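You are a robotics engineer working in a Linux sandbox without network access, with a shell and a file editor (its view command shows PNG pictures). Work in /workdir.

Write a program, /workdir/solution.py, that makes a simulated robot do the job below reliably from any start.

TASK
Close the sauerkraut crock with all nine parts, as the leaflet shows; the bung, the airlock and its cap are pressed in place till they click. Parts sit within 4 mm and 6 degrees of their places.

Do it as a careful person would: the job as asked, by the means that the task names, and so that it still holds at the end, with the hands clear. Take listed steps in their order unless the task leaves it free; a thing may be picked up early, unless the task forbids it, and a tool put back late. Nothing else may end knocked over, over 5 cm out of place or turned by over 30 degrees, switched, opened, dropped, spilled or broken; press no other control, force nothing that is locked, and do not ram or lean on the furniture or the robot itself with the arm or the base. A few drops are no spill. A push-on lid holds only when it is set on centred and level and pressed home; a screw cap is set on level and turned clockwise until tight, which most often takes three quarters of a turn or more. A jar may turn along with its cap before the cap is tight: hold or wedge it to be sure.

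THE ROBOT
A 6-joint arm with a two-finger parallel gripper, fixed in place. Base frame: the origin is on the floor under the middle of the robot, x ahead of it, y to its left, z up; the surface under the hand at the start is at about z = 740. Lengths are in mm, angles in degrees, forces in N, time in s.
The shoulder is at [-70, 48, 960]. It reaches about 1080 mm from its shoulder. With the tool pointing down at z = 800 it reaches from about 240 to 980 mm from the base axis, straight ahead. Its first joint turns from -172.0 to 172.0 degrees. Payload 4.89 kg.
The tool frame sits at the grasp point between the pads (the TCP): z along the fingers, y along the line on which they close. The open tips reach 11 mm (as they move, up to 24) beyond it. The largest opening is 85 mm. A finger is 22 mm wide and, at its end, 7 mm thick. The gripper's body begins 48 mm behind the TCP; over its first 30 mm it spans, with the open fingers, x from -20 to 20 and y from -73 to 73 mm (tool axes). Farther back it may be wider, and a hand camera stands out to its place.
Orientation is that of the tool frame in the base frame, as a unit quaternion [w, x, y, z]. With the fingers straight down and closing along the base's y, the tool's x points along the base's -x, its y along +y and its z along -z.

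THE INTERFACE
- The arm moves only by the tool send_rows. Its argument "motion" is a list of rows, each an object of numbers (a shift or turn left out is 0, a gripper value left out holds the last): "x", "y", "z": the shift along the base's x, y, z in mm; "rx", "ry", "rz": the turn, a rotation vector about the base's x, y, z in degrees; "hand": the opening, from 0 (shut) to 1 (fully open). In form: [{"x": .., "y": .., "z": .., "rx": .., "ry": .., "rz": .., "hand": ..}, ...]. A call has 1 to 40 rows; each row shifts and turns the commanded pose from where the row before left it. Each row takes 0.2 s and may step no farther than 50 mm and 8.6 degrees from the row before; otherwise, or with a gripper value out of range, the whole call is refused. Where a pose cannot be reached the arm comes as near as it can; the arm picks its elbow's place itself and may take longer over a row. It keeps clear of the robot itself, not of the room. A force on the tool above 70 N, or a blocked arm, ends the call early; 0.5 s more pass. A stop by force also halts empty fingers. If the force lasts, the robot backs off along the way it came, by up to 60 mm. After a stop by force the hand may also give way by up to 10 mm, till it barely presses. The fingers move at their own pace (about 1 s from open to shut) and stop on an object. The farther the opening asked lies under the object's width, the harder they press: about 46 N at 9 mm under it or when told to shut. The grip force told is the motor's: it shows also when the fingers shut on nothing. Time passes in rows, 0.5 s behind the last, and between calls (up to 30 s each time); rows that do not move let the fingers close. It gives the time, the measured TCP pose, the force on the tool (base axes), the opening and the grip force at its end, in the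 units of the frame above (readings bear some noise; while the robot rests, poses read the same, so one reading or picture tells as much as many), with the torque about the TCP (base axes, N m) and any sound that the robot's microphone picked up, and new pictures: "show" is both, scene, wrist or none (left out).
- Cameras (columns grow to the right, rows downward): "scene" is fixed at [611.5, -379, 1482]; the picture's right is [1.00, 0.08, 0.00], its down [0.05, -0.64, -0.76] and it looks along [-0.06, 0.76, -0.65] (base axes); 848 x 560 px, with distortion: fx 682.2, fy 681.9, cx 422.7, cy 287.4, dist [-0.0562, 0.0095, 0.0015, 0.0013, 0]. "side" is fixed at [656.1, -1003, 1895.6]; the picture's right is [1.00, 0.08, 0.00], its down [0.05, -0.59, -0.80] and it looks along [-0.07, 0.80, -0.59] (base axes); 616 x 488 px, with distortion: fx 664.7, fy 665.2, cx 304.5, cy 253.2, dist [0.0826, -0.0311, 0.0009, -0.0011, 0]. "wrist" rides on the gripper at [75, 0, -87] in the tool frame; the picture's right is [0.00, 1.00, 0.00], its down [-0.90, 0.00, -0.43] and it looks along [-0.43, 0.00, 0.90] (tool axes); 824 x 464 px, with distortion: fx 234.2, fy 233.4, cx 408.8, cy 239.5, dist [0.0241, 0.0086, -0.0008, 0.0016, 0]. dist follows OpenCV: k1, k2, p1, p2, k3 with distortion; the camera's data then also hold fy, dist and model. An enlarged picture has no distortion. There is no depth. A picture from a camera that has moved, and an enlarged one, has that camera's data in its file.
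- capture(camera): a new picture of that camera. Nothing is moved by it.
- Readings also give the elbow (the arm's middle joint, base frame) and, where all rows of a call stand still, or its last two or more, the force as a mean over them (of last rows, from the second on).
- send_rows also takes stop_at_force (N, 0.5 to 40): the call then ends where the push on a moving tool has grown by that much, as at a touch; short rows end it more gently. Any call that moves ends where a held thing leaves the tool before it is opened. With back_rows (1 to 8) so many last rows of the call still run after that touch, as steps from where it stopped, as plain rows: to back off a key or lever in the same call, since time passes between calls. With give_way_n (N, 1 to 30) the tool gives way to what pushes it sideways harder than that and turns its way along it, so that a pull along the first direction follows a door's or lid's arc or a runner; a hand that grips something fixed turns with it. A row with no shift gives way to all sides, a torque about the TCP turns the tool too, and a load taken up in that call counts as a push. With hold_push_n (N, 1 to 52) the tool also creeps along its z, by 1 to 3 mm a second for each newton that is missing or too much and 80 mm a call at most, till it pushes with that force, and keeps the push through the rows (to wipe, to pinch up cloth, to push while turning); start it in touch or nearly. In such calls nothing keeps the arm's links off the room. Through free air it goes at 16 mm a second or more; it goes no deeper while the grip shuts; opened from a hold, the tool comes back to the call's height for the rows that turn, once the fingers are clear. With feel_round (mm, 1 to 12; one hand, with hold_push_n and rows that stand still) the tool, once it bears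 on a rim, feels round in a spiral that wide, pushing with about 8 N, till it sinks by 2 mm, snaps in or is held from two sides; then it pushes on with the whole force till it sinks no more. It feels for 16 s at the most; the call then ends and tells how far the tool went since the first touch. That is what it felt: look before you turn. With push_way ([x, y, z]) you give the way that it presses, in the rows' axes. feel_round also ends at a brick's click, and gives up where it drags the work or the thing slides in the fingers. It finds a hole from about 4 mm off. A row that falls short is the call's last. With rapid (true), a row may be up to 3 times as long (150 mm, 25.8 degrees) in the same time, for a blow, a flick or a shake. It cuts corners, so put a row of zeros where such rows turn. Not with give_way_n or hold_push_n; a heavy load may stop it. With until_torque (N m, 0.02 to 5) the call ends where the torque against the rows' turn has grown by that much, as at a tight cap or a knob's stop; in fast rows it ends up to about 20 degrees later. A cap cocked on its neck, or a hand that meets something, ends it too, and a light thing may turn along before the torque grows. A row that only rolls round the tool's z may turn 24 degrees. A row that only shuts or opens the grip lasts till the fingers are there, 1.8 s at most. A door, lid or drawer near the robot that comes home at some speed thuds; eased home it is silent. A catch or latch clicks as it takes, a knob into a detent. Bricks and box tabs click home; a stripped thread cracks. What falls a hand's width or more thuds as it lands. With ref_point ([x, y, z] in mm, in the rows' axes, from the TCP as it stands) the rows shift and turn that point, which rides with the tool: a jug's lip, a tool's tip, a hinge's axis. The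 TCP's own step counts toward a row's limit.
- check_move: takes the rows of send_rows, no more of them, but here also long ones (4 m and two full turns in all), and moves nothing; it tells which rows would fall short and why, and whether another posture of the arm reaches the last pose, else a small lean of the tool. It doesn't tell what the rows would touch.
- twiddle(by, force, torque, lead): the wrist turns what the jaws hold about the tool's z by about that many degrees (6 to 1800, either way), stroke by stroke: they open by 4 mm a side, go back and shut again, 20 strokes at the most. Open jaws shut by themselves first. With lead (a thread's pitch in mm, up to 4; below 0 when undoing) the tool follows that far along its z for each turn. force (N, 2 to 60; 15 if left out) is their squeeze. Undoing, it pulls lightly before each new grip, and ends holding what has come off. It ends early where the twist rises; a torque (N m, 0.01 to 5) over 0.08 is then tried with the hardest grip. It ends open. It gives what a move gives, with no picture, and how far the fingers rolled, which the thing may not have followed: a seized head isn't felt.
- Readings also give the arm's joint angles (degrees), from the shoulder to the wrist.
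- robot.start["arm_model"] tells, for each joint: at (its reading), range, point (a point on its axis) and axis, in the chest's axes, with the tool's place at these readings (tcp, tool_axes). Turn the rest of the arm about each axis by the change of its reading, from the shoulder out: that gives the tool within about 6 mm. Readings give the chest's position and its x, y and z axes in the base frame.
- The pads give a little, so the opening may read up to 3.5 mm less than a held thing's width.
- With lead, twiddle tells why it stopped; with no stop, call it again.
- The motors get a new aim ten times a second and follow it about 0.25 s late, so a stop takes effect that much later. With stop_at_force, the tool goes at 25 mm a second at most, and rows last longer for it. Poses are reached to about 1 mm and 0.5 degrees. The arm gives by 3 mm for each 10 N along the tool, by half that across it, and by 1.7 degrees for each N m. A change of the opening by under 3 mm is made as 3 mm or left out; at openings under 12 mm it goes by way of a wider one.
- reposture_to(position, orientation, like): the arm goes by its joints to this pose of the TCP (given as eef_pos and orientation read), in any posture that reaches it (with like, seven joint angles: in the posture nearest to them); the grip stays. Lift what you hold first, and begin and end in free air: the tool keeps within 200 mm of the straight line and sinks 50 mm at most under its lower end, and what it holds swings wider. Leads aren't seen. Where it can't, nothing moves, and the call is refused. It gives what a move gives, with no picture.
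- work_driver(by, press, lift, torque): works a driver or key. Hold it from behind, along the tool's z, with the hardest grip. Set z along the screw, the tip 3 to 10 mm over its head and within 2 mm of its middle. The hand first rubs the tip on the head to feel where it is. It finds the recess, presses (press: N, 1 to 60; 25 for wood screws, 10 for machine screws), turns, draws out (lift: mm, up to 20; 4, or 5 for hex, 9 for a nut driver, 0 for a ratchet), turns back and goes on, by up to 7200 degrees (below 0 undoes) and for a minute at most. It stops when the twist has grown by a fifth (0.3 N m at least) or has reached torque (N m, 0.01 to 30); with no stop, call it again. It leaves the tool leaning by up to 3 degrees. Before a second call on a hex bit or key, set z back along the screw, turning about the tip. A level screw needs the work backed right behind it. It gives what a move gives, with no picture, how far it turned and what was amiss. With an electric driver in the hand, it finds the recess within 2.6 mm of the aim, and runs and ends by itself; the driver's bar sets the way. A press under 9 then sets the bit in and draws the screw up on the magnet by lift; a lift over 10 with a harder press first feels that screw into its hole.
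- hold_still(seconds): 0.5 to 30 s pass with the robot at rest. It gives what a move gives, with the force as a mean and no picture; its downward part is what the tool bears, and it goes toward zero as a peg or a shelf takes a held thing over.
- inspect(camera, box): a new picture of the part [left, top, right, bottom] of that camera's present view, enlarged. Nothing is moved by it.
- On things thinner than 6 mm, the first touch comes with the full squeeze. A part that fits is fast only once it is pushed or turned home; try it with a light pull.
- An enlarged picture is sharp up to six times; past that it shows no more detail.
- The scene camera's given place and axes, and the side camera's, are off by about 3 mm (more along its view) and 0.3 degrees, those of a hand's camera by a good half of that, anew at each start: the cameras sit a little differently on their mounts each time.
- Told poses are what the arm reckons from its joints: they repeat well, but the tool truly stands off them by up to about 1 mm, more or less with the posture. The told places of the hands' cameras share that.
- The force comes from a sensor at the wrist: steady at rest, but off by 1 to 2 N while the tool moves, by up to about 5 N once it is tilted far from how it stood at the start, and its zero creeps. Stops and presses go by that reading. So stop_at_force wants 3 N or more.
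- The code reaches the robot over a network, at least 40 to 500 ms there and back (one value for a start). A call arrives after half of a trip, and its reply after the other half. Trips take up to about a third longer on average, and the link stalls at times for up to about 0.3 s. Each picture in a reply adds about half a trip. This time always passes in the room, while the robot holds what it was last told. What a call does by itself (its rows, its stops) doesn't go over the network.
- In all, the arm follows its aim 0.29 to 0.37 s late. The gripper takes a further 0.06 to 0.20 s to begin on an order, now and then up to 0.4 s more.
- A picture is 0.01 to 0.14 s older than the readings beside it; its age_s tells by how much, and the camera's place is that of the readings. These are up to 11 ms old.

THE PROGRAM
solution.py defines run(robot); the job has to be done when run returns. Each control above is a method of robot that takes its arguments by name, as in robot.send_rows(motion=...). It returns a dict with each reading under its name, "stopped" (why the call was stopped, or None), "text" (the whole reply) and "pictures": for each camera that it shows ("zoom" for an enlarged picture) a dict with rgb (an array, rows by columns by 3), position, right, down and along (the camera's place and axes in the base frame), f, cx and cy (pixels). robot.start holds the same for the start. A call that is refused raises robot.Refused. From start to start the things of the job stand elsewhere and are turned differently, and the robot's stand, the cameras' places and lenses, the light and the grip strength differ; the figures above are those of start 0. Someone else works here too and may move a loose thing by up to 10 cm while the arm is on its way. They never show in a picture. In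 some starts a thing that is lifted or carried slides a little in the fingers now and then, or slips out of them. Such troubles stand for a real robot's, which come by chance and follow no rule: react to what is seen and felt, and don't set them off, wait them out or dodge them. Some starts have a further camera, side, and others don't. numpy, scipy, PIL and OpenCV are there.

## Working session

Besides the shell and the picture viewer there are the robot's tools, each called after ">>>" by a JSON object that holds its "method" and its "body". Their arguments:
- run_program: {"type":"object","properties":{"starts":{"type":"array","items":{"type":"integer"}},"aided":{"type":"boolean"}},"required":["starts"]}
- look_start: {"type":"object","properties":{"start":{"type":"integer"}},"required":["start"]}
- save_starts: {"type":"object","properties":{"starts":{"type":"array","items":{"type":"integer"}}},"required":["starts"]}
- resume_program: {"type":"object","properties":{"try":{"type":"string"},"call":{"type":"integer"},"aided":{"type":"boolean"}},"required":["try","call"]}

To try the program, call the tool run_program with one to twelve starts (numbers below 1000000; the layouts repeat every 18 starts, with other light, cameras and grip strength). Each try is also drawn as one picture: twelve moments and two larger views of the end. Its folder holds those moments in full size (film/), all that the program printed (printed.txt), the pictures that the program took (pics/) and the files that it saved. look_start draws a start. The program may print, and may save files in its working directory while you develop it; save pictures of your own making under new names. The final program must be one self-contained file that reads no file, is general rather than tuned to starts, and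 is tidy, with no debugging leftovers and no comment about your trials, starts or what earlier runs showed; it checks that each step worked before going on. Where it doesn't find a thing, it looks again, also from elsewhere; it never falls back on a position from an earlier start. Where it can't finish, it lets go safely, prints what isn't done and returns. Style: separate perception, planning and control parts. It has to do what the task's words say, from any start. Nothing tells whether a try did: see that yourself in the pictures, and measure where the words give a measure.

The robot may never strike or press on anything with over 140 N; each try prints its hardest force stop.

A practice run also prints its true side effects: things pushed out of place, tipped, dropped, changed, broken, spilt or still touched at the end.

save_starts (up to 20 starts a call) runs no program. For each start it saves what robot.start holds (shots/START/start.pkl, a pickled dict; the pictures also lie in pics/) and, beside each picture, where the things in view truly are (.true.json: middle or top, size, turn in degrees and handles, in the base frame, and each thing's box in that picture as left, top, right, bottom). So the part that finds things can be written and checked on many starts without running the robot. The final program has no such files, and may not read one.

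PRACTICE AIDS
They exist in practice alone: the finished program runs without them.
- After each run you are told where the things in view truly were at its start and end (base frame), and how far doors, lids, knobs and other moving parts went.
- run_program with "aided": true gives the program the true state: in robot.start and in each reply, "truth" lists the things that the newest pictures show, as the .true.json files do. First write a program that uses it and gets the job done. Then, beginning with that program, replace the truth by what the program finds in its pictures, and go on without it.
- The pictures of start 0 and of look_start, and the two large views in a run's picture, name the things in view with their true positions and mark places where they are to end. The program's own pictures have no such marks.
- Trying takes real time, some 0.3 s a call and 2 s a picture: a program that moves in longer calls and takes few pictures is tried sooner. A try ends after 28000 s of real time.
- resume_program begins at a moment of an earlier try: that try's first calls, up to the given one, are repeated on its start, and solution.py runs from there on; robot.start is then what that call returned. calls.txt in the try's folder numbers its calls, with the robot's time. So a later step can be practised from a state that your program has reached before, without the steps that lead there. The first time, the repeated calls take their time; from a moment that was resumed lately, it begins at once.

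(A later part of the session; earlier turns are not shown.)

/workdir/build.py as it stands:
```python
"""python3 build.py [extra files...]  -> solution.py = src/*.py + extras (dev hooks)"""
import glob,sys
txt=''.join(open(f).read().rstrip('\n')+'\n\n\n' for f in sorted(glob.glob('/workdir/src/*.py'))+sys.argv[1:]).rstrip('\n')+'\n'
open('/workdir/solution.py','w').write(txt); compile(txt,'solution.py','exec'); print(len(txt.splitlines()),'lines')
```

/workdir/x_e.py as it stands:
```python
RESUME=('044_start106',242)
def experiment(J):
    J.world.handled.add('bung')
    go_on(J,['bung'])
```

```bash
cd /workdir && cat src/70_handler.py && cat chk.py && cat t27.py t28.py && ls runs | tail -20 && ls runs/051_start151
```

```text
# ======================================================================================
# Skills: taking, putting and pressing
# ======================================================================================

SQUEEZE = {"plate": 10, "weight": 10, "seal": 6, "lid": 10, "bung": 8, "airlock": 7, "float": 5, "cap": 6}
FULL_PUSH = 56.0
# How hard a part is pushed while it is held, and till how far short of home. The bung must get past a springy lip.
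LIGHT_PUSH = (7.0, 0.5)
HELD_PUSHES = {"bung": (28.0, 5.8), "airlock": (14.0, 0.5)}


class BadHold(Trouble):
    """The part has to be set down and taken anew."""


class Blocked(Missed):
    """Something lies where the fingers were to go."""


class Handler:
    """Moves one part at a time."""

    def __init__(self, world, planner, mover, lookout):
        self.world, self.planner, self.mover, self.lookout, self.arm = world, planner, mover, lookout, mover.arm

    def is_holding(self):
        world = self.world
        return bool(world.held) and self.arm.squeeze > 4 and (
            self.arm.opening > world.grip.width - SQUEEZE[kind_of(world.held)] + 1.2)

    def take(self, name, grip, station, views):
        arm, world = self.arm, self.world
        self.mover.go(station.above(PICK_HOVER))
        station.tool = self.lookout.confirm(name, views) @ station.tool
        arm.set_opening(station.opening)
        self.mover.way_out = station.above(PICK_HOVER).p
        arm.move([station.above(PICK_HOVER - 10), station.above(40)], 15, rest=1)
        if arm.feel(station.tool, 6, 4):
            arm.settle_at(station.tool, 0.7)
        elif length(arm.tool.p - station.tool.p) > 3:
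            world.blocks.append(station.tool)
            raise Blocked("the fingers met something")
        arm.set_opening(grip.width - SQUEEZE[kind_of(name)], rest=2)
        closing = arm.tool.R[:, 1]
        centred = arm.tool.shifted(closing * ((station.tool.p - arm.tool.p) @ closing))
        world.held = name
        world.grip = Grip(grip.pose @ station.tool.inverse() @ centred, grip.width, grip.cost, leeway=2.0)
        if not self.is_holding() or arm.opening > grip.width + 2.5:
            world.held = None
            arm.set_opening(station.opening)
            raise Missed("the fingers didn't close on it as they should")
        world.handled.add(name)
        if not world.is_on_crock(name):     # rise on a slant where something overhangs it
            halfway = station.above(PICK_HOVER / 2)
            aside = self.planner.sidestep(halfway, arm.opening, world.hiders(name), world.load(), 5)
            self.mover.way_out = self.mover.way_out + aside.p - halfway.p
        self.mover.back_off()

    def line_up(self, name):
        """Bring the held part over its seat, and give the station that puts it home."""
        arm, world = self.arm, self.world
        station = self.planner.place(name, world.grip, arm.tool)[1]
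        if station is None:
            raise BadHold("it can't be put home as it is held")
        hover = SEATS[kind_of(name)].entry + PLACE_HOVER - release_height(name, world.grip)
        self.mover.go(station.above(hover))
        for _ in range(4):
            if not self.is_holding():
                raise Trouble("it slipped out")
            if not self.lookout.see_at_seat(name):
                raise BadHold("it isn't in the fingers as it was taken")
            part = world.loose[name]
            world.grip.pose = part.pose.inverse() @ arm.tool
            home = min(world.seats(name), key=lambda pose: length(rotvec(pose.R @ part.pose.R.T)))
            if angle_between(part.pose.axis, home.axis) > 35:
                raise BadHold("it sits askew in the fingers")
            if part.shape.is_round:
                home = Pose(swing(part.pose.axis, home.axis) @ part.pose.R, home.p)
            fall = unit(home.axis + 1.5 * Z) * release_height(name, world.grip)
            station.tool = home.shifted(fall) @ world.grip.pose
            station.way = SEATS[kind_of(name)].way_out(home.axis)
            goal = station.above(hover)
            if length(goal.p - arm.tool.p) < 3 and length(rotvec(goal.R @ arm.tool.R.T)) < 2.5:
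                return station
            arm.move([goal], 10)
            world.carry(arm.tool)
        raise BadHold("it keeps shifting in the fingers")

    def put(self, name, is_retry):
        """Lower the held part into its seat and let go."""
        arm, seat = self.arm, SEATS[kind_of(name)]
        station = self.line_up(name)
        raised = release_height(name, self.world.grip)
        depth, down, snaps = seat.entry - raised, -station.way, arm.snaps

        def left():
            return (station.tool.p - arm.tool.p) @ down

        self.mover.way_out = station.above(depth + PLACE_HOVER).p
        arm.move([station.above(depth + 8)], 8, rest=1)
        arm.settle_at(station.above(depth + 8))
        unloaded = arm.force
        if depth < 25 or arm.feel(station.above(8), 4, 2.5):
            arm.feel(station.above(0 if raised else -6), 4, 1)
        allowed = depth - 3 if seat.clicks else min(6, seat.entry / 2)
        if left() > 1.2 and (seat.clicks or left() < 10):
            force, short = HELD_PUSHES.get(name, LIGHT_PUSH)
            arm.press(down, force, left() - short, unloaded)
        elif seat.clicks:
            arm.ease_off(down, unloaded)
        if left() > allowed and is_retry and arm.snaps == snaps:
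            arm.feel_round(down, unloaded)
        if left() > 2 and arm.snaps > snaps:    # the jolt of the click has made the arm back off, lid and all
            arm.feel(station.above(-2), 4, 1)
        elif left() > allowed:
            raise Trouble("it doesn't go in")
        self.let_go(station, depth + PLACE_HOVER + 35)
        self.world.loose[name] = self.world.loose[name].at(self.world.loose[name].pose.shifted(raised * down))

    def let_go(self, station, clearance):
        self.world.carry(self.arm.tool)
        self.world.held = None
        self.arm.set_opening(station.opening)
        self.mover.way_out = station.above(clearance).p
        self.mover.back_off()
        self.arm.set_opening(FULL_OPENING)

    def set_down(self):
        """Put the held part on a free piece of the mat."""
        station = self.planner.rest(self.world.held, self.world.grip, self.arm.tool)[1]
        if station is None:
            raise Trouble("there is no place to set it down")
        self.mover.go(station.above(PICK_HOVER))
        self.mover.way_out = station.above(PICK_HOVER).p
        self.arm.feel(station.above(-10), 4, 2)
        self.let_go(station, PICK_HOVER)

    def shove(self, name):
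        """Push a part away from what keeps the fingers from it."""
        arm, body = self.arm, self.world.loose[name]
        station, way = self.planner.shove(name, arm.tool)
        self.mover.go(station.above(PICK_HOVER))
        arm.set_opening(0)
        self.mover.way_out = station.above(PICK_HOVER).p
        if arm.feel(station.tool, 5, 4):
            arm.feel(station.tool.shifted(way * (SHOVE_RUN_UP + SHOVE)), 9, 4)
            pushed = max(0, (arm.tool.p - station.tool.p) @ way - SHOVE_RUN_UP / 2)
            self.world.loose[name] = body.at(body.pose.shifted(pushed * way))
            self.world.handled.add(name)
            self.mover.way_out = arm.tool.p + PICK_HOVER * Z - 8 * way
        self.mover.back_off()
        arm.set_opening(FULL_OPENING)

    def press_home(self, name):
        """Press a part into its seat with the finger tips, till it snaps."""
        arm = self.arm
        station = self.planner.press(name, arm.tool)
        self.mover.go(station.above(30))
        arm.set_opening(station.opening)
        self.mover.way_out = station.above(40).p
        arm.move([station.above(8)], 8, rest=1)
        arm.settle_at(station.above(8))
        unloaded = arm.force
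        if not arm.feel(station.above(-6), 4, 1):
            arm.press(-station.way, FULL_PUSH, self.world.misplacement(name)[1] + 6, unloaded, steadiness=0.6)
        part = self.world.loose[name]
        sunk = np.clip((station.tool.p - arm.tool.p) @ station.way, 0, max(0, self.world.misplacement(name)[1]))
        self.world.loose[name] = part.at(part.pose.shifted(-sunk * station.way))
        self.mover.back_off()
        arm.set_opening(FULL_OPENING)
# usage: paste end positions: start crock(x y z yaw) plate w1(x y z yaw) w2 seal lid float bung airlock cap
import sys,numpy as np
TILT={0:7.0,4:7.2,7:9.6,8:8.0,12:7.0}
for line in sys.stdin:
    v=[float(x) for x in line.replace(',',' ').replace('|',' ').split()]
    if not v: continue
    s=int(v[0]); t=np.radians(TILT.get(s%18,0)); ax=np.array([-np.sin(t)/2**.5,-np.sin(t)/2**.5,np.cos(t)]); c=np.array(v[1:4]); yaw=np.radians(v[4]); v=v[5:]
    x=np.array([np.cos(yaw),np.sin(yaw),0]); x[2]=-(x@ax)/ax[2]; x/=np.linalg.norm(x); y=np.cross(ax,x); out=[]
    for n,h in zip('plate w w seal lid float bung airlock cap'.split(),(21,26,26,53.3,70.5,125,89,115,146.6)):
        p=np.array(v[:3])-c-h*ax; v=v[3:]; e=''
        if n=='w': p-=35.5*np.sign(p@y)*y; e='/%.0f'%abs((v[0]-np.degrees(yaw)+90)%180-90); v=v[1:]
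        out.append('%s %.1f%s'%(n,np.linalg.norm(p),e))
    print(s,' '.join(out))
import glob,re,sys,numpy as np
rows=[]
for f in sorted(glob.glob('runs/*/log.txt')):
    n=f.split('/')[1]
    if int(n[:3])<int(sys.argv[1]): continue
    ctx=''; prev=None
    for l in open(f):
        if not l.startswith(' ') and l.strip():
            if l.split()[0] in('put','press_home','take','set_down','shove','study','line_up'): ctx=l.split('[')[0].strip()
        m=re.search(r'-> \[(.*?)\] F \[(.*?)\] w (\S+)',l)
        if m:
            p=np.array(m[1].split(),float); F=np.array(m[2].split(),float)
            if 'passed its limit' in l or np.linalg.norm(F)>60: print(n,ctx,'F',F,'before',prev[1][2],'dz %.1f'%(p[2]-prev[0][2]),'w',m[3],'snap' in l, 'LIMIT' if 'passed its' in l else '')
            prev=(p,F)
import glob,re,sys,numpy as np
for f in sorted(glob.glob('runs/*/log.txt')):
    n=f.split('/')[1]
    if int(n[:3])<int(sys.argv[1]): continue
    ctx=''; hist=[]
    for l in open(f):
        if not l.startswith(' ') and l.strip():
            if l.split()[0] in('put','press_home','take','set_down','shove','study'): ctx=l.split('[')[0].strip()
        m=re.search(r'rows (\d+) \[(.*?)\].*-> \[(.*?)\] F \[(.*?)\] w (\S+)',l)
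        if m:
            p=np.array(m[3].split(),float); F=np.array(m[4].split(),float); hist.append((p[2],F[2],float(m[2].split()[2])))
            if 'snap' in l and sys.argv[2] in ctx:
                print(n[4:].replace('start',''),ctx.split()[0][:5],' '.join('%.1f:%.0f'%(z-p[2],Fz) for z,Fz,_ in hist[-6:]),'z %.1f'%p[2],'LIMIT' if 'passed its' in l else '')
041_start110
041_start111
041_start113
042_start106
043_start106
044_start106
045_start106
046_start106
047_start106
048_start106
049_start106
050_start106
051_start114
051_start117
051_start118
051_start126
051_start130
051_start134
051_start138
051_start151
calls.txt
film
film.png
log.pkl
log.txt
pics
printed.txt
solution.py
```

```bash
cd /workdir && cat src/50_plan.py
```

```text
# ======================================================================================
# Planning
# ======================================================================================

CARRY_ROOM = 18.0
LEVEL_APPROACH = 190.0      # the last stretch of a path is never lower than its goal
PICK_HOVER, PLACE_HOVER = 60.0, 26.0
SHOVE_RUN_UP, SHOVE = 24.0, 50.0
SIGHT = turn(Y, -15) @ Z


def between(start, goal, share):
    return Pose(twist(np.r_[0, 0, 0, np.radians(rotvec(goal.R @ start.R.T)) * share]).R @ start.R,
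                start.p + share * (goal.p - start.p))


def cheapest(options, extra_cost):
    """The best (cost, item) of options, given as (least cost, item); extra_cost is asked as seldom as possible."""
    best = (math.inf, None)
    for cost, item in sorted(options, key=lambda option: option[0]):
        if cost >= best[0]:
            break
        total = cost + extra_cost(item)
        if total < best[0]:
            best = (total, item)
    return best


@dataclass
class Handle:
    """A place to take a part by, in the part's frame; the fingers close along y, turned by `spin` about z."""
    width: float
    floors: tuple           # heights that the finger tips may reach down to, the best first
    top: float
    centre: tuple = (0, 0)
    spins: tuple = (0,)
    cost: float = 0.0
    is_upended: bool = False    # for a part that lies on its head; heights then count from there


HANDLES = {
    "plate": [Handle(16, (12, 17), 34)],
    "weight": [Handle(12, (20, 23), 34, (0, 32.3), (0, 180)), Handle(35, (20, 23), 34, (0, 32.3), (90, 270), 0.6),
               Handle(51, (19, 23), 34, (0, 35.5), (0, 180), cost=9, is_upended=True)],
    "seal": [Handle(8.5, (5.2,), 11, (0, 69.4), (0, 180))],
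    "lid": [Handle(44, (19.5,), 37)],
    "bung": [Handle(30, (14, 13, 9, 5), 24), Handle(30, (2.5, 1.5), 12, cost=9, is_upended=True)],
    "airlock": [Handle(36, (32, 40, 24), 68), Handle(36, (18,), 48, cost=9, is_upended=True)],
    "float": [Handle(21, (22, 18, 14, 11), 34), Handle(21, (16, 10), 34, cost=9, is_upended=True)],
    "cap": [Handle(43, (2.5, 4.5, 1.5), 12), Handle(43, (2.5, 1.5), 12, cost=9, is_upended=True)],
}
RESTING_TILTS = {"bung": (0, 75), "airlock": (90,), "float": (0, 90), "cap": (0, 90)}


@dataclass
class Grip:
    pose: Pose              # of the tool, in the part's frame
    width: float
    cost: float
    leeway: float = 0.3     # how much of the wanted room may be missing


@functools.lru_cache(maxsize=None)
def grips(kind):
    """All ways to hold that kind of part, with the fingers pitched about the line on which they close."""
    found = []
    for handle in HANDLES[kind]:
        for spin, (rank, floor), pitch, sink in itertools.product(
                handle.spins, enumerate(handle.floors), (0, 12, -12, 24, -24, 35, -35, 45, -45, 55, -55, -70, -85),
                (5, 1)):
            sine, cosine = abs(math.sin(math.radians(pitch))), math.cos(math.radians(pitch))
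            height = floor + sink * cosine + PAD_HALF_WIDTH * sine
            edge = (PAD_HALF_WIDTH - 1) / max(sine, 0.3)
            contact = min(handle.top - height, edge) + min(sink / cosine, edge)
            if contact < 4.5 or (sink < 5 and abs(pitch) < 30):
                continue
            axes = turn(Z, spin) @ turn(Y, pitch) @ FINGERS_DOWN
            pose = Pose(axes, np.r_[handle.centre, height] - (tip_reach(handle.width) - sink) * axes[:, 2])
            if handle.is_upended:
                pose = Pose(turn(Y, 180), SHAPES[kind].height * Z) @ pose
            found.append(Grip(pose, handle.width, handle.cost + 0.3 * rank + 12 / contact + abs(pitch) / 60))
    return found


def touch(opening, pitch=0):
    """The opening and the tool's pose at which the finger tips bear on the middle of a level top."""
    axes = turn(Y, pitch) @ FINGERS_DOWN
    return opening, Pose(axes, -axes @ (-PAD_HALF_WIDTH * np.sign(pitch), 0, tip_reach(opening)))


# The bung jumps home by some millimetres, and the arm with it. The pads' edges cushion that better than their ends.
PRESSES = {"bung": touch(10, pitch=22), "airlock": touch(24), "cap": touch(14)}


def release_height(name, grip):
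    """How high over its seat a part is let go: the float goes deeper into the airlock than the fingers can follow."""
    if name != "float":
        return 0.0
    lowest = min(grip.pose.apply(pad.hull())[:, 2].min() for pad in pad_boxes(grip.width))
    return SEATS["float"].entry - lowest + 2.0


@dataclass
class Station:
    """A tool pose at which a part is taken or let go, how the hand gets there, and how wide it is open."""
    tool: Pose
    way: np.ndarray         # from the station back to free air
    opening: float

    def above(self, distance):
        return self.tool.shifted(self.way * distance)


def spun(pose, shape):
    """The poses that look the same as this one; the first has its y level."""
    if not shape.is_round:
        return [pose]
    side = unit(np.cross(Z, pose.axis) + 1e-3 * Y)
    axes = np.column_stack([np.cross(side, pose.axis), side, pose.axis])
    axes = Rotation.from_matrix(axes).as_matrix()
    return [Pose(axes @ turn(Z, spin), pose.p) for spin in range(0, 360, 15)]


class Planner:
    """Chooses tool poses and paths that are within reach and clear of things."""

    def __init__(self, world, kinematics, scene_eye):
        self.world, self.kinematics, self.scene_eye = world, kinematics, scene_eye

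    def rooms(self, tool, opening, obstacles, held=None, enough=25.0):
        """The spare distance from the arm, and from what it holds, to each obstacle."""
        points, need = self.kinematics.points(tool, opening)
        if held is not None:
            points = np.vstack([points, tool.apply(held.points)])
            need = np.r_[need, np.zeros(len(points) - len(need))]
        return np.array([np.min(body.distance(points, need + enough) - need, initial=enough) for body in obstacles])

    def room(self, tool, opening, obstacles, enough=25.0):
        return float(np.min(self.rooms(tool, opening, obstacles, enough=enough), initial=enough))

    def sidestep(self, tool, opening, obstacles, held, wanted):
        """The pose beside this one from which the hand rises most freely."""

        def crowding(pose):
            rooms = np.array([self.rooms(pose.shifted(up * Z), opening, obstacles, held, wanted) for up in (0, 25, 50)])
            return np.sum(wanted - rooms)

        beside = [tool.shifted(step * heading(way)) for step in (15, 30) for way in range(0, 360, 45)]
        return cheapest([(length(pose.p - tool.p) / 15, pose) for pose in beside if self.kinematics.reaches(pose, 0.3)]
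                        + [(0.0, tool)], crowding)[1]

    def _paths(self, start, goal):
        """Paths between two tool poses, the lowest first. In the later ones the wrist is straight while it rolls."""
        first, last = (self.kinematics.wrist_angles(pose) for pose in (start, goal))
        count = int(max(length(goal.p - start.p) / 35, np.abs(last - first).max() / 6)) + 1
        heights = np.arange(min(start.p[2], goal.p[2]), TABLE_HEIGHT + 480, 25)
        for is_straight, height, ramp in itertools.product((False, True), heights, (1e-6, 0.2)):
            shares = np.linspace(0, 1, (2 * count + 8 if is_straight else count) + 1)
            path = []
            for share in shares[1:-1] if ramp > 0.1 else shares:
                position = start.p + share * (goal.p - start.p)
                wanted = max(height, goal.p[2] - max(0, length((goal.p - position)[:2]) - LEVEL_APPROACH))
                position[2] += max(0, wanted - position[2]) * min(1, max(min(share, 1 - share), 1e-6) / ramp)
                attitude = first + (np.clip(2 * share - 0.5, 0, 1) if is_straight else share) * (last - first)
                if is_straight:
                    attitude[1] = np.interp(share, (0, 0.25, 0.75, 1), (first[1], 90, 90, last[1]))
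                path.append(self.kinematics.pose_within_reach(position, attitude))
            path = [start, *path, goal]
            yield [between(a, b, share) for a, b in zip(path, path[1:])
                   for share in np.linspace(0, 1, int(length(b.p - a.p) / 40) + 2)[1:]]

    def route(self, start, goal, opening, obstacles, held=None):
        """The lowest clear path between two tool poses. `held` is a body in the tool's frame."""

        def is_clear(pose):
            need = np.min([rooms - 2 + 0.12 * length(pose.p - end) for end, rooms in ends], axis=0)
            return (self.kinematics.reaches(pose, 0.3 * wanted / CARRY_ROOM)
                    and np.all(self.rooms(pose, opening, obstacles, held) >= np.minimum(need, wanted)))

        first = self.sidestep(start, opening, obstacles, held, CARRY_ROOM / 2)
        for wanted in (CARRY_ROOM, CARRY_ROOM / 2, 2.0):
            ends = [(pose.p, self.rooms(pose, opening, obstacles, held)) for pose in (first, goal)]
            for path in self._paths(first, goal):
                if all(map(is_clear, path)):
                    return path if first is start else [first, *path]
        raise Trouble("no clear way for the arm")

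    def viewpoint(self, target, distance, now, taste=lambda tool: 0.0, hiders=()):
        """A tool pose from which the wrist camera has a free view of a point."""
        joints = self.kinematics.joints(now)
        options = []
        for lean, way in [(0, 0), *itertools.product((15, 30, 45, 60), range(0, 360, 30))]:
            for spin in range(0, 360, 15):
                axes = turn(heading(way), lean) @ turn(Z, spin) @ FINGERS_DOWN
                tool = Pose(axes, target - axes @ (distance * SIGHT + CAMERA_PLACE))
                if self.kinematics.reaches(tool):
                    goal = self.kinematics.joints(tool)
                    cramp = max(0, -4 - goal[1]) / 2    # an upper arm that leans back comes near the robot's body
                    options.append((lean / 30 + np.abs(goal - joints).max() / 200 + cramp + taste(tool), tool))

        def extra_cost(tool):
            if self.room(tool, FULL_OPENING, self.world.bodies()) < CARRY_ROOM:
                return math.inf
            return 3.0 * any(body.hides(tool.apply(CAMERA_PLACE), target[None])[0] for body in hiders)

        tool = cheapest(options, extra_cost)[1]
        if tool is None:
            raise Trouble("no place to look from")
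        return tool

    def _options(self, tools, ways, hover, near, most_lean):
        """The stations within reach, each with what its lean and the turn of the wrist cost."""
        roll = self.kinematics.joints(near)[5]
        options = []
        for tool, way in zip(tools, ways):
            lean = angle_between(tool.axis, -Z)
            if lean < most_lean and all(self.kinematics.reaches(tool.shifted(way * up)) for up in (0, hover)):
                joints = self.kinematics.joints(tool)
                cost = (lean / 40) ** 2 + abs(joints[5] - roll) / 500 + (abs(joints[4] - 90) / 70) ** 2
                options.append((cost, Station(tool, way, 0.0)))
        return options

    def _crowding(self, station, grip, gaps, hover, close, others):
        """Give a station the widest gap for its fingers that there is room for, and tell what is left to fear.

        The hand may come right up to the `close` bodies, and should stay well off the others.
        """
        if self.room(station.tool, grip.width, close[1:], enough=1) < -grip.leeway:
            return math.inf
        best = math.inf
        for rank, gap in enumerate(gaps):
            opening = min(grip.width + gap, FULL_OPENING)
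            if best > 0.6 * rank and self.room(station.tool, opening, close, enough=1) >= -grip.leeway:
                room = min(self.room(station.above(up), opening, others, enough=9) for up in (0, 20, hover))
                cost = 0.6 * rank + 2.5 * (1 - room / 9) ** 2 if room > 0 else math.inf
                if cost < best:
                    best, station.opening = cost, opening
        return best

    def pick(self, name, grip, near, body=None):
        """The best station for taking a part with a grip, as (cost, station)."""
        body = body or self.world.loose[name]
        tools = [pose @ grip.pose for pose in spun(body.pose, body.shape)]
        ways = [body.pose.axis if body.tilt < 40 else unit(Z - tool.R[2, 1] * tool.R[:, 1]) for tool in tools]
        under = ["table", "mat"] + (self.world.members("crock") if self.world.is_on_crock(name) else [])
        close = [body] + [{**self.world.fixed, **self.world.loose}[other] for other in under if other != name]
        others = self.world.bodies(name, *under)

        def extra_cost(station):
            dread = sum(3 * (station.tool.R[:, 1] @ tool.R[:, 1]) ** 8
                        for tool in self.world.blocks if length(tool.p - station.tool.p) < 30)
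            return dread + self._crowding(station, grip, (18, 9), PICK_HOVER, close, others)

        return cheapest(self._options(tools, ways, PICK_HOVER, near, 62), extra_cost)

    def place(self, name, grip, near):
        """The best station for putting a part home that is held with a grip, as (cost, station)."""
        shape = SHAPES[kind_of(name)]
        seats = [pose for seat in self.world.seats(name) for pose in spun(seat, shape)]
        hover = SEATS[kind_of(name)].entry + PLACE_HOVER
        raised = release_height(name, grip)
        options = self._options([seat @ along_axis(raised) @ grip.pose for seat in seats],
                                [SEATS[kind_of(name)].way_out(seat.axis) for seat in seats], hover + 45, near, 92)
        assembly = [self.world.loose[other] for other in self.world.members("crock")]
        others = self.world.bodies(name, *self.world.members("crock"))

        def extra_cost(station):
            part = Body(shape, station.tool @ grip.pose.inverse())
            cost = self._crowding(station, grip, (9,), hover, [part] + assembly, others)
            if cost < math.inf:
                tool = station.above(hover - raised)
                marks = np.vstack([part.points[::7] + station.way * (hover - raised), part.points[::7]])
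                hidden = [body.hides(self.scene_eye, marks) for body in self.kinematics.bodies(tool, grip.width)]
                cost += 2.0 * np.any(hidden, axis=0).mean()
            return cost

        return cheapest(options, extra_cost)

    def free_spot(self, name):
        """The point of the mat that is farthest from other things, and within easy reach."""
        points = self.world.fixed["mat"].pose.apply(
            [(x, y, MAT_HEIGHT) for x in range(-320, 321, 20) for y in range(-60, 41, 20)])
        room = np.min([body.distance(points + 10 * Z, 200) for body in self.world.hiders(name)], axis=0)
        return points[np.argmax(np.minimum(room, 160) - 0.2 * np.linalg.norm(points - self.kinematics.base, axis=1))]

    def rest(self, name, grip, near):
        """The best station for setting a held part down on the mat, the right way up if it can be."""
        kind, spot = kind_of(name), self.free_spot(name)
        options = []
        for yaw, pitch in itertools.product(range(0, 360, 30), range(-80, 81, 5)):
            tool = Pose(turn(Z, yaw) @ turn(Y, pitch) @ FINGERS_DOWN)
            part = Body(SHAPES[kind], tool @ grip.pose.inverse())
            tool = tool.shifted(spot - np.r_[part.middle[:2], part.points[:, 2].min()])
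            askew = min(abs(part.tilt - tilt) / 6 + 3 * rank for rank, tilt in enumerate(RESTING_TILTS.get(kind, (0,))))
            options += [(cost + askew, station) for cost, station in self._options([tool], [Z], PICK_HOVER, near, 82)]

        def extra_cost(station):
            close = [Body(SHAPES[kind], station.tool @ grip.pose.inverse()), *self.world.grounds()]
            return self._crowding(station, grip, (12,), PICK_HOVER, close, self.world.hiders(name))

        return cheapest(options, extra_cost)

    def transfer(self, name, near, goal):
        """The grip and the station for taking a part, such that `goal` (place or rest) finds a station for it."""
        stations = {}

        def extra_cost(grip):
            cost, stations[id(grip)] = self.pick(name, grip, near)
            return cost + goal(name, grip, stations[id(grip)].tool)[0] if cost < math.inf else cost

        def distrust(grip):
            return sum((0.4 + (grip.cost == cost)) * (grip.width == width)
                       for other, width, cost in self.world.slips if other == name)

        grip = cheapest([(grip.cost + distrust(grip), grip) for grip in grips(kind_of(name))], extra_cost)[1]
        return grip, stations.get(id(grip))

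    def shove(self, name, near):
        """The station beside a part from which the shut fingers can push it into the open, and the way they push."""
        body, others = self.world.loose[name], self.world.hiders(name)
        attitudes = [turn(heading(way), lean) @ turn(Z, spin) @ FINGERS_DOWN for spin in range(0, 360, 30)
                     for lean, way in [(0, 0), *itertools.product((25, 45), range(0, 360, 45))]]

        def gap(shift):
            return min(other.distance(body.points[::3] + shift).min() for other in others)

        options = []
        for way in map(heading, range(0, 360, 20)):
            if min(gap(way * step) for step in (15, 30, SHOVE)) > min(gap(0), 0) - 1:
                tip = body.middle - way * (np.max((body.middle - body.points) @ way) + SHOVE_RUN_UP)
                tip[2] = max(self.world.ground(tip + way * step) for step in (0, SHOVE_RUN_UP + SHOVE)) + 11
                tools = [Pose(axes, tip - tip_reach(0) * axes[:, 2]) for axes in attitudes]
                gain = min(gap(way * SHOVE), 40) / 10
                options += [(cost - gain, (station, way))
                            for cost, station in self._options(tools, [Z] * len(tools), PICK_HOVER, near, 50)]

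        def extra_cost(option):
            station, way = option
            path = [station.tool.shifted(way * step) for step in np.linspace(0, SHOVE_RUN_UP + SHOVE, 4)]
            is_free = all(self.kinematics.reaches(tool) and self.room(tool, 0, self.world.bodies(name), 1) > 0
                          for tool in (*path, station.above(PICK_HOVER), path[-1].shifted(PICK_HOVER * Z)))
            return 0.0 if is_free and self.room(station.tool, 0, [body], 1) > 0 else math.inf

        best = cheapest(options, extra_cost)[1]
        if best is None:
            raise Trouble("there is no way to take it or to push it free")
        return best

    def press(self, name, near):
        """The station at which the finger tips lie on top of a part, ready to push it along its seat's axis."""
        part, axis, (opening, pose) = self.world.loose[name], self.world.seats(name)[0].axis, PRESSES[name]
        top = part.pose.apply(part.shape.height * Z)
        tools = [Pose(swing(Z, axis) @ turn(Z, spin), top) @ pose for spin in range(0, 360, 15)]
        obstacles = self.world.bodies(name, *self.world.members("crock"))
        station = cheapest(self._options(tools, [axis] * len(tools), 40, near, 45),
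                           lambda option: 25 - self.room(option.tool, FULL_OPENING, obstacles))[1]
        if station is None:
            raise Trouble("it can't be reached from above")
        station.opening = opening
        return station
```

```bash
cd /workdir && python3 t27.py 51; python3 t28.py 51 bung; python3 t28.py 51 airlock; python3 t28.py 51 cap; for s in 126 130 151 134 138 114 117 118; do echo "== $s"; cat runs/051_start$s/printed.txt | head -20; done
```

```text
051_start130 press_home bung F [ 0.7 -4.5 43.9] before 40.4 dz -3.9 w 10.00 True LIMIT
051_start138 press_home bung F [ 2.3 -2.2 38.3] before 29.8 dz -3.3 w 10.40 True LIMIT
051_start151 press_home bung F [ 0.6 -2.5 41. ] before 37.2 dz -3.4 w 10.10 True LIMIT
114 press 5.3:15 4.7:19 4.0:23 3.7:26 3.4:30 0.0:30 z 931.8 
117 press 5.0:21 4.5:25 3.9:29 3.6:33 3.0:36 0.0:35 z 931.4 
118 press 5.3:18 5.3:21 4.9:24 4.3:28 3.9:32 0.0:31 z 931.5 
126 press 14.1:-1 5.8:-1 5.6:5 4.8:9 4.4:12 0.0:10 z 926.4 
130 press 5.4:19 4.9:23 4.5:28 4.2:35 3.9:40 0.0:44 z 926.6 LIMIT
134 press 5.4:10 4.9:14 4.8:18 4.3:25 3.8:30 0.0:30 z 928.1 
138 press 4.7:11 4.1:15 3.8:21 3.6:26 3.3:30 0.0:38 z 927.4 LIMIT
151 press 5.4:17 4.8:22 3.9:27 3.6:33 3.4:37 0.0:41 z 928.7 LIMIT
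114 press 1.1:6 1.0:11 0.9:15 0.9:20 0.7:25 0.0:28 z 977.3 
117 press 1.8:1 1.7:4 1.6:9 1.5:13 1.3:19 0.0:21 z 976.7 
118 press 1.5:6 1.4:10 1.3:14 1.2:20 1.1:23 0.0:26 z 976.8 
126 press 1.2:6 1.1:11 1.0:15 0.9:22 0.8:26 0.0:29 z 971.7 
130 press 8.0:0 1.7:0 1.5:5 1.3:12 0.9:17 0.0:22 z 971.8 
134 press 1.5:0 1.2:6 1.1:11 1.0:16 0.8:20 0.0:25 z 973.0 
138 press 1.7:1 1.5:7 1.4:11 1.4:15 1.2:22 0.0:24 z 971.9 
151 press 9.4:0 1.6:1 1.4:6 1.3:11 0.9:16 0.0:20 z 973.4 
114 press 9.7:0 1.7:1 1.4:6 1.3:10 1.1:14 0.0:18 z 981.5 
117 press 9.4:1 9.3:0 1.9:1 1.6:6 1.4:10 0.0:13 z 981.0 
118 press 1.6:6 1.4:10 1.3:14 1.3:20 1.1:23 0.0:26 z 980.9 
126 press 9.8:0 1.7:0 1.5:6 1.3:10 0.9:14 0.0:20 z 975.6 
130 press 1.7:2 1.4:7 1.3:12 1.0:17 0.8:22 0.0:26 z 976.0 
134 press 8.4:-1 1.7:0 1.6:4 1.2:11 1.0:14 0.0:19 z 977.1 
138 press 10.1:-0 1.8:1 1.6:5 1.4:10 1.1:15 0.0:18 z 976.3 
151 press 10.4:0 10.4:0 1.5:1 1.3:6 1.1:11 0.0:15 z 977.5 
== 126
weight 1: the fingers didn't close on it as they should
The crock is closed.
== 130
airlock: it isn't where it was; looking again
The crock is closed.
== 151
plate: the fingers didn't close on it as they should
The crock is closed.
== 134
weight 1: it isn't where it was; looking again
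The crock is closed.
== 138
weight 1: it sits badly
The crock is closed.
== 114
The crock is closed.
== 117
airlock: it lies the other way round
The crock is closed.
== 118
weight 1: the fingers didn't close on it as they should
The crock is closed.
```

```bash
cd /workdir && grep -n "press_home\|snap\|passed its" runs/051_start151/log.txt | cut -c1-260 | head -20; grep -n -A22 "^press_home bung" runs/051_start151/log.txt | cut -c1-330 | tail -24; cat rs.sh; cat x_e_press.py
```

```text
336:press_home bung [call 213, cpu 78]
348:   #225 t400.0 rows 6 [-0.4  0.1 -2.6]   -> [429.  372.6 928.7] F [ 0.6 -2.5 41. ] w 10.10 0.00 stopped in row 6: the force on the tool passed its limit at 99 N (the readings are from after the st {'heard': 'snap'}
414:press_home airlock [call 270, cpu 84]
425:   #281 t497.1 rows 6 [ 0.1  0.3 -2.5]   -> [423.9 368.9 973.4] F [-2.5 -1.5 20.1] w 25.00 2.70  {'heard': 'snap'}
528:press_home cap [call 344, cpu 91]
538:   #354 t609.7 rows 6 [ 0.  -0.1 -2.5]   -> [421.9 368.9 977.5] F [-2.1 -2.7 15. ] w 14.00 0.90  {'heard': 'snap'}
336:press_home bung [call 213, cpu 78]
337-   #214 t377.9 rows 16 [  1.1   0.3 -26.7]   -> [425.3 368.7 963.7] F [ 0.1  0.2 -0.2] w 85.00 0.00  
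338-   #215 t380.0 rows 2 [0. 0. 0.] hand 10.0  -> [425.3 368.7 963.8] F [ 0.   0.1 -0.3] w 10.10 0.10  
339-   #216 t381.5 rows 4 [  2.5   3.  -21.8]   -> [428.1 371.7 942. ] F [-0.3  0.1 -0.5] w 10.10 0.00  
340-   #217 t384.6 rows 15 [  1.4   1.7 -13.8]  {'stop_at_force': 4} -> [428.5 372.1 934.5] F [ 0.2 -0.2  0.2] w 10.10 0.00 TOUCH 
341-   #218 t386.5 rows 6 [ 0.4  0.3 -2.5]   -> [428.7 372.  934.4] F [-3.  -0.9  5. ] w 10.10 0.10  
342-   #219 t388.4 rows 6 [-0.1  0.3 -2.5]   -> [428.9 372.3 934.4] F [-2.4 -3.7 12.5] w 10.10 0.10  
343-   #220 t390.3 rows 6 [ 0.  -0.1 -2.5]   -> [429.2 372.4 934.1] F [-2.8 -2.5 16.6] w 10.10 0.00  
344-   #221 t392.2 rows 6 [-0.1  0.1 -2.5]   -> [430.1 372.9 933.5] F [-2.1 -2.5 21.6] w 10.10 0.10  
345-   #222 t394.1 rows 6 [-0.5 -0.1 -2.6]   -> [430.4 373.2 932.6] F [ 0.1 -2.4 27. ] w 10.10 0.00  
346-   #223 t396.0 rows 6 [-0.3 -0.1 -2.6]   -> [430.6 373.1 932.3] F [-1.6 -1.7 32.6] w 10.10 0.10  
347-   #224 t397.9 rows 6 [-0.5  0.1 -2.6]   -> [430.8 373.3 932.1] F [-0.4 -1.8 37.2] w 10.10 0.10  
348-   #225 t400.0 rows 6 [-0.4  0.1 -2.6]   -> [429.  372.6 928.7] F [ 0.6 -2.5 41. ] w 10.10 0.00 stopped in row 6: the force on the tool passed its limit at 99 N (the readings are from after the st {'heard': 'snap'}
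349-   #226 t401.1 rows 2 [0. 0. 0.]   -> [429.  372.5 928.7] F [0.1 0.  0.9] w 10.10 0.00  
350-   #227 t402.4 rows 3 [-0.1 -0.1  1. ]   -> [428.8 372.4 929.5] F [-0.   0.1 -0.1] w 10.10 0.10  
351-   #228 t403.9 rows 4 [-1.9 -1.8 17.8]   -> [427.5 370.5 947.2] F [-0.3  0.3 -0.3] w 10.10 0.00  
352-   #229 t405.4 rows 4 [-3.4 -2.6 26.3]   -> [423.7 368.6 973.3] F [-0.1 -0.  -0.5] w 10.10 0.00  
353-   #230 t407.5 rows 2 [0. 0. 0.] hand 85.0  -> [423.7 368.6 973.3] F [ 0.2  0.  -0.7] w 85.00 0.10  
354-see_at_seat bung [call 230, cpu 78]
355-  fit79 fit_body other v [77, 78] 0.77 [0.81, 0.73] mid [442.7 386.4 821.2] tilt 9.4 yaw 130.6 moved [0.2 0.5 0.2] 0.1deg
356-  fit80 fit_body lid v [77, 78] 0.81 [0.81, 0.81] mid [436.7 381.  872.6] tilt 9.6 yaw -118.9 moved [ 0.  0. -0.] 0.0deg
357-  fit81 fit_body bung v [77, 78] 0.67 [0.64, 0.7] mid [434.7 379.  890.4] tilt 9.1 yaw -29.5 moved [ 0.1  0.7 -0.7] 0.5deg
358-  fit82 fit_body bung v [77, 78] 0.66 [0.64, 0.69] mid [434.8 379.  890.5] tilt 9.5 yaw -29.5 moved [ 0.1 -0.   0. ] 0.2deg
#!/bin/bash
# rs.sh RUN CALL name : build the resume harness to install one part
cat > x_e.py <<E2
RESUME=('$1',$2)
def experiment(J):
    J.world.handled.add('$3')
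    go_on(J,['$3'])
E2
python3 build.py x_log.py x_resume.py x_e.py
_nudge=Arm.nudge
Arm.nudge=lambda self,shift: self._send(self._rows([self.tool.shifted(shift)], 4) + [STILL] * 7)
CASES=[('041_start106',209),('041_start113',None),('033_start103',None),('033_start101',None),('030_start116',None),('041_start107',None)]
_resumed=resumed
def resumed(robot):
    global RESUME
    best=None
    for run_,_ in CASES:
        L=open(f'/workdir/runs/{run_}/log.txt').read(); import re
        call=int(re.search(r'press_home bung \[call (\d+)',L)[1]); t=float(open(f'/workdir/runs/{run_}/calls.txt').read().split('\n')[call-1].split()[1])
        if best is None or abs(t-robot.start['time'])<best[0]: best=(abs(t-robot.start['time']),(run_,call))
    RESUME=best[1]; return _resumed(robot)
_note=Arm._note; _REC=[]
def _nt(self,reply):
    _note(self,reply); _REC.append((self.tool,self.force,np.array(reply.get('mean torque',reply['ft_torque'])),self.stopped,self.snaps,np.array(reply['ft_force'])))
Arm._note=_nt
VARIANTS=[(10,0,22,2),(10,0,22,-2),(10,0,22,3.5),(10,0,22,-3.5)]
def experiment(J):
    k=int(open('/workdir/cnt').read()); open('/workdir/cnt','w').write(str(k+1)); v=VARIANTS[k%len(VARIANTS)]
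    PRESSES['bung']=touch(*v)
    J.handler.press_home('bung'); print(RESUME,v,'snaps',J.arm.snaps)
    i0=next(i for i,r in enumerate(_REC) if r[3] and 'asked' in r[3]); T0,F0,M0=_REC[i0-1][:3]; P0=_REC[i0][0].p; out=[]
    ux=unit(T0.R[:,0]*(1,1,0)); uy=T0.R[:,1]
    for T,F,M,st,sn,raw in _REC[i0+1:]:
        d=T.p-P0; f=F-F0; out.append('(%.1f %.1f %.1f|%.0f %.0f %.0f)'%(d@ux,d@uy,d[2],f@ux,f@uy,f[2])+('STOP%.0f'%length(raw) if st else ''))
        if sn or f[2]>54: break
        m=T.R.T@(M-M0); g=T.R.T@f; lever=(g[0]*0.0235-m[1])/g[2]*1000
    print(' '.join(out[-5:]),'edge x %.1f'%lever)
    J.lookout.see_at_seat('bung'); print(np.round(J.world.misplacement('bung'),1))
```

```bash
cd /workdir && grep -h -o "rows [0-9]* \[.*passed its.*" runs/0[2-5]*/log.txt | cut -c1-200 | awk '{$1=$1};1' | sed 's/the force on the tool passed its limit/LIMIT/' | tail -50; grep -l "passed its" runs/0[2-5]*/log.txt | wc -l; cat x_log.py | head -60
```

```text
rows 3 [-0.1 -0.2 -2.5] -> [532.2 474.7 929.4] F [-2.5 0.7 1.8] w 7.60 0.30 stopped in row 2: LIMIT at 70 N (the readings are from after the st {'heard': 'snap'}
rows 3 [-0.3 -0.2 -2.5] -> [557.2 444.5 929.7] F [-3.5 -1.5 39.4] w 7.20 0.90 stopped in row 3: LIMIT at 70 N (the readings are from after the st {'heard': 'snap'}
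rows 3 [-0.3 -0.3 -2.5] -> [409.6 387.6 929.1] F [-1.7 -1.4 40.3] w 8.40 0.10 stopped in row 3: LIMIT at 70 N (the readings are from after the st {'heard': 'snap'}
rows 3 [ 0. 0.2 -2.5] -> [430.7 374.3 926.4] F [-13.8 -10.7 42.9] w 7.20 0.40 stopped in row 3: LIMIT at 70 N (the readings are from after the st {'heard': 'snap'
rows 3 [-0.1 0. -2.5] -> [637.1 423.3 929.5] F [-2.3 0.7 25.6] w 7.20 0.20 stopped in row 3: LIMIT at 70 N (the readings are from after the st {'heard': 'snap'}
rows 3 [-0.3 -0.2 -2.5] -> [488.1 559.5 929.3] F [-4.7 -5.1 47.4] w 7.90 0.10 stopped in row 3: LIMIT at 70 N (the readings are from after the st {'heard': 'snap'}
rows 3 [ 0.1 0.3 -2.5] -> [433.3 376.7 927.3] F [-5.9 -8.1 36.1] w 8.90 0.40 stopped in row 3: LIMIT at 70 N (the readings are from after the st {'heard': 'snap'}
rows 3 [-0. -0. -2.5] -> [448.8 261.3 925.1] F [-3. -2.5 23.4] w 8.30 0.20 stopped in row 3: LIMIT at 70 N (the readings are from after the st {'heard': 'snap'}
rows 3 [-0.1 -0. -2.5] -> [559.3 443.4 929.3] F [-3.2 -2.1 35.1] w 7.60 0.80 stopped in row 3: LIMIT at 70 N (the readings are from after the st {'heard': 'snap'}
rows 3 [-0.3 -0.2 -2.5] -> [598.8 402.3 928.9] F [-2.7 -3.2 33.2] w 8.40 0.00 stopped in row 3: LIMIT at 70 N (the readings are from after the st {'heard': 'snap'}
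rows 3 [-0.1 -0.2 -2.5] -> [488.2 560.5 929.5] F [-1. -1.4 18.4] w 8.00 0.10 stopped in row 3: LIMIT at 70 N (the readings are from after the st {'heard': 'snap'}
rows 3 [-0.2 -0.2 -2.5] -> [558.6 441.9 929.3] F [-2.1 -1.9 39.3] w 8.30 0.60 stopped in row 3: LIMIT at 70 N (the readings are from after the st {'heard': 'snap'}
rows 3 [-0.2 -0.1 -2.5] -> [419.1 558.5 929.4] F [-0.4 0. 0.8] w 8.50 0.10 stopped in row 2: LIMIT at 70 N (the readings are from after the st {'heard': 'snap'}
rows 3 [-0.1 -0.2 -2.5] -> [558.9 627.1 929.3] F [-11.1 -9.3 87.8] w 7.90 0.70 stopped in row 3: LIMIT at 70 N (the readings are from after the st {'heard': 'snap'
rows 3 [-0.3 -0.2 -2.5] -> [482.6 498.7 929.8] F [-55.9 -28.2 199.2] w 8.40 0.50 stopped in row 3: LIMIT at 70 N (the readings are from after the st {'heard': 'snap'
rows 3 [-0.4 -0.2 -2.5] -> [522. 523.5 928.3] F [-2.3 -2.9 27.4] w 8.40 0.40 stopped in row 3: LIMIT at 70 N (the readings are from after the st {'heard': 'snap'}
rows 3 [-0.3 -0.2 -2.5] -> [417.6 558.7 929.3] F [-4.6 -2.7 42.7] w 8.10 0.00 stopped in row 3: LIMIT at 70 N (the readings are from after the st {'heard': 'snap'}
rows 6 [-0.6 0.2 -2.6] -> [446.6 260.1 926.6] F [ 0.7 -4.5 43.9] w 10.00 0.20 stopped in row 5: LIMIT at 84 N (the readings are from after the st {'heard': 'snap'}
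rows 6 [-0.2 0.3 -2.5] -> [572.6 282.9 927.4] F [ 2.3 -2.2 38.3] w 10.40 0.10 stopped in row 5: LIMIT at 87 N (the readings are from after the st {'heard': 'snap'}
rows 6 [-0.4 0.1 -2.6] -> [429. 372.6 928.7] F [ 0.6 -2.5 41. ] w 10.10 0.00 stopped in row 6: LIMIT at 99 N (the readings are from after the st {'heard': 'snap'}
20
# ---- development hooks ----
import pickle, time, traceback
LOG=dict(views=[],fits=[],events=[],snaps=[]); _T0=time.process_time(); _ROBOT=None; _CALL=[0]; _DEPTH=[0]; _TRUTH={}
_TXT=open('log.txt','w')
NAMES={'sauerkraut crock':'crock','press plate':'plate','half-moon weight':'weight','crock seal':'seal','crock lid':'lid','rubber bung':'bung','airlock':'airlock','airlock float':'float','airlock cap':'cap'}
np.set_printoptions(precision=1,suppress=True,linewidth=200)
def say(*a):
    _TXT.write(' '.join(f'{x:.2f}' if isinstance(x,(float,np.floating)) else str(x) for x in a)+'\n'); _TXT.flush()
def _pp(p): return (p.R,p.p)
def _db(b):
    if isinstance(b.shape.solids[0],Heap): return ([('H',vars(b.shape.solids[0]))],_pp(b.pose))
    if isinstance(b.shape,Group): return ([('G',[_db(x) for x in b.shape.bodies])],_pp(b.pose))
    if isinstance(b.shape,Squashed): return ('bung',_pp(b.pose))
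    for k,s in SHAPES.items():
        if s is b.shape: return (k,_pp(b.pose))
    return ([('R',s.outline,_pp(s.pose)) if isinstance(s,Round) else ('P',s.outline,s.bottom,s.top,_pp(s.pose)) for s in b.shape.solids],_pp(b.pose))
def _kind(b): d=_db(b)[0]; return d if isinstance(d,str) else 'other'
class _Spy:
    def __init__(s,r): s.r=r; s.start=r.start; s.Refused=r.Refused
    def __getattr__(s,n):
        def f(**k):
            r=getattr(s.r,n)(**k); _CALL[0]+=1
            if r.get('truth'): _TRUTH['last']=r['truth']
            if n=='send_rows':
                m=k['motion']; tot=np.array([sum(x.get(c,0) for x in m) for c in 'xyz']); o={a:(np.round(b,2) if a=='push_way' else b) for a,b in k.items() if a!='motion'}
                extra={a:b for a,b in r.items() if a not in s.start and a not in('mean force','mean torque','truth') and a[:4] not in('join','stop')}
                say(f'   #{_CALL[0]} t{r["time"]} rows',len(m),tot,'hand %.1f'%(m[0]['hand']*85) if 'hand' in m[0] else '',o or '','->',np.array(r['eef_pos']),'F',np.array(r.get('mean force',r['ft_force'])),'w',r['grip_width'],r['finger_force'],('TOUCH' if 'as was asked' in (r['stopped'] or '') else (r['stopped'] or '')[:100]),extra or '')
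            return r
        return f
_picture=Eyes.picture
def _pic(self,camera,points=None,slack=0.3):
    v=_picture(self,camera,points,slack); v.id=len(LOG['views']); T=v.told
    LOG['views'].append(dict(cam=camera,call=_CALL[0],tool=_pp(self.arm.tool),w=self.arm.opening,pose=_pp(v.pose),slack=slack,jpg=cv2.imencode('.jpg',v.rgb,[1,97,cv2.IMWRITE_JPEG_SAMPLING_FACTOR,cv2.IMWRITE_JPEG_SAMPLING_FACTOR_444])[1],truth=_TRUTH.pop('last',None),pic=dict(f=v.f,cx=v.centre[0],cy=v.centre[1],position=T.p,right=T.R[:,0],down=T.R[:,1],along=T.R[:,2])))
    return v
Eyes.picture=_pic
def _wrapfit(fn,name):
    def g(views,*a,**k):
        vs=[(v.id,_pp(v.pose),v.slack) for v in views]
        _DEPTH[0]+=1
        try: f=fn(views,*a,**k)
        finally: _DEPTH[0]-=1
        if _DEPTH[0]==0 and f is not None:
            def enc(x): return ('B',_db(x)) if isinstance(x,Body) else ('V',None) if name=='recognise' and x is a[1] else ('L',[_db(y) for y in x]) if isinstance(x,list) and x and isinstance(x[0],Body) else ('W',None) if isinstance(x,World) else ('V',x)
            LOG['fits'].append(dict(fn=name,views=vs,args=[enc(x) for x in a],kw={q:enc(x) for q,x in k.items()},out=_db(f.body),score=f.score))
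            d=''
            if isinstance(a[0],Body): d=f'moved {f.body.middle-a[0].middle} {length(rotvec(f.body.pose.R@a[0].pose.R.T)):.1f}deg'
            say(f'  fit{len(LOG["fits"])-1}',name,_kind(f.body),'v',[v[0] for v in vs] if len(vs)<6 else len(vs),f.score,[round(s,2) for s in f.scores.values()][:5],'mid',f.body.middle,'tilt %.1f yaw %.1f'%(f.body.tilt,bearing(f.body.pose.R[:,0])),d)
        return f
    return g
fit_body=_wrapfit(fit_body,'fit_body'); recognise=_wrapfit(recognise,'recognise'); find=_wrapfit(find,'find')
_JOB=[None]
def _trace(cls,n):
    fn=getattr(cls,n)
    def g(self,*a,**k):
        say(f'{n}',*[x for x in a if isinstance(x,(str,Trouble))],f'[call {_CALL[0]}, cpu {time.process_time()-_T0:.0f}]'); J=_JOB[0]; W=J.world
        LOG['snaps'].append(dict(fn=n,args=[x for x in a if isinstance(x,str)],call=_CALL[0],nfit=len(LOG['fits']),tool=_pp(J.arm.tool),w=J.arm.opening,fixed={q:_db(b) for q,b in W.fixed.items() if b},loose={q:_db(b) for q,b in W.loose.items()},seated=list(W.seated),mounts={q:_pp(m) for q,m in J.eyes.mounts.items()},gains=dict(J.eyes.gains),held=W.held,grip=W.grip and (_pp(W.grip.pose),W.grip.width)))
        try: r=fn(self,*a,**k)
        except Trouble as e:
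            if not hasattr(e,'told'): say('TROUBLE in',n,e); e.told=1
            raise
```

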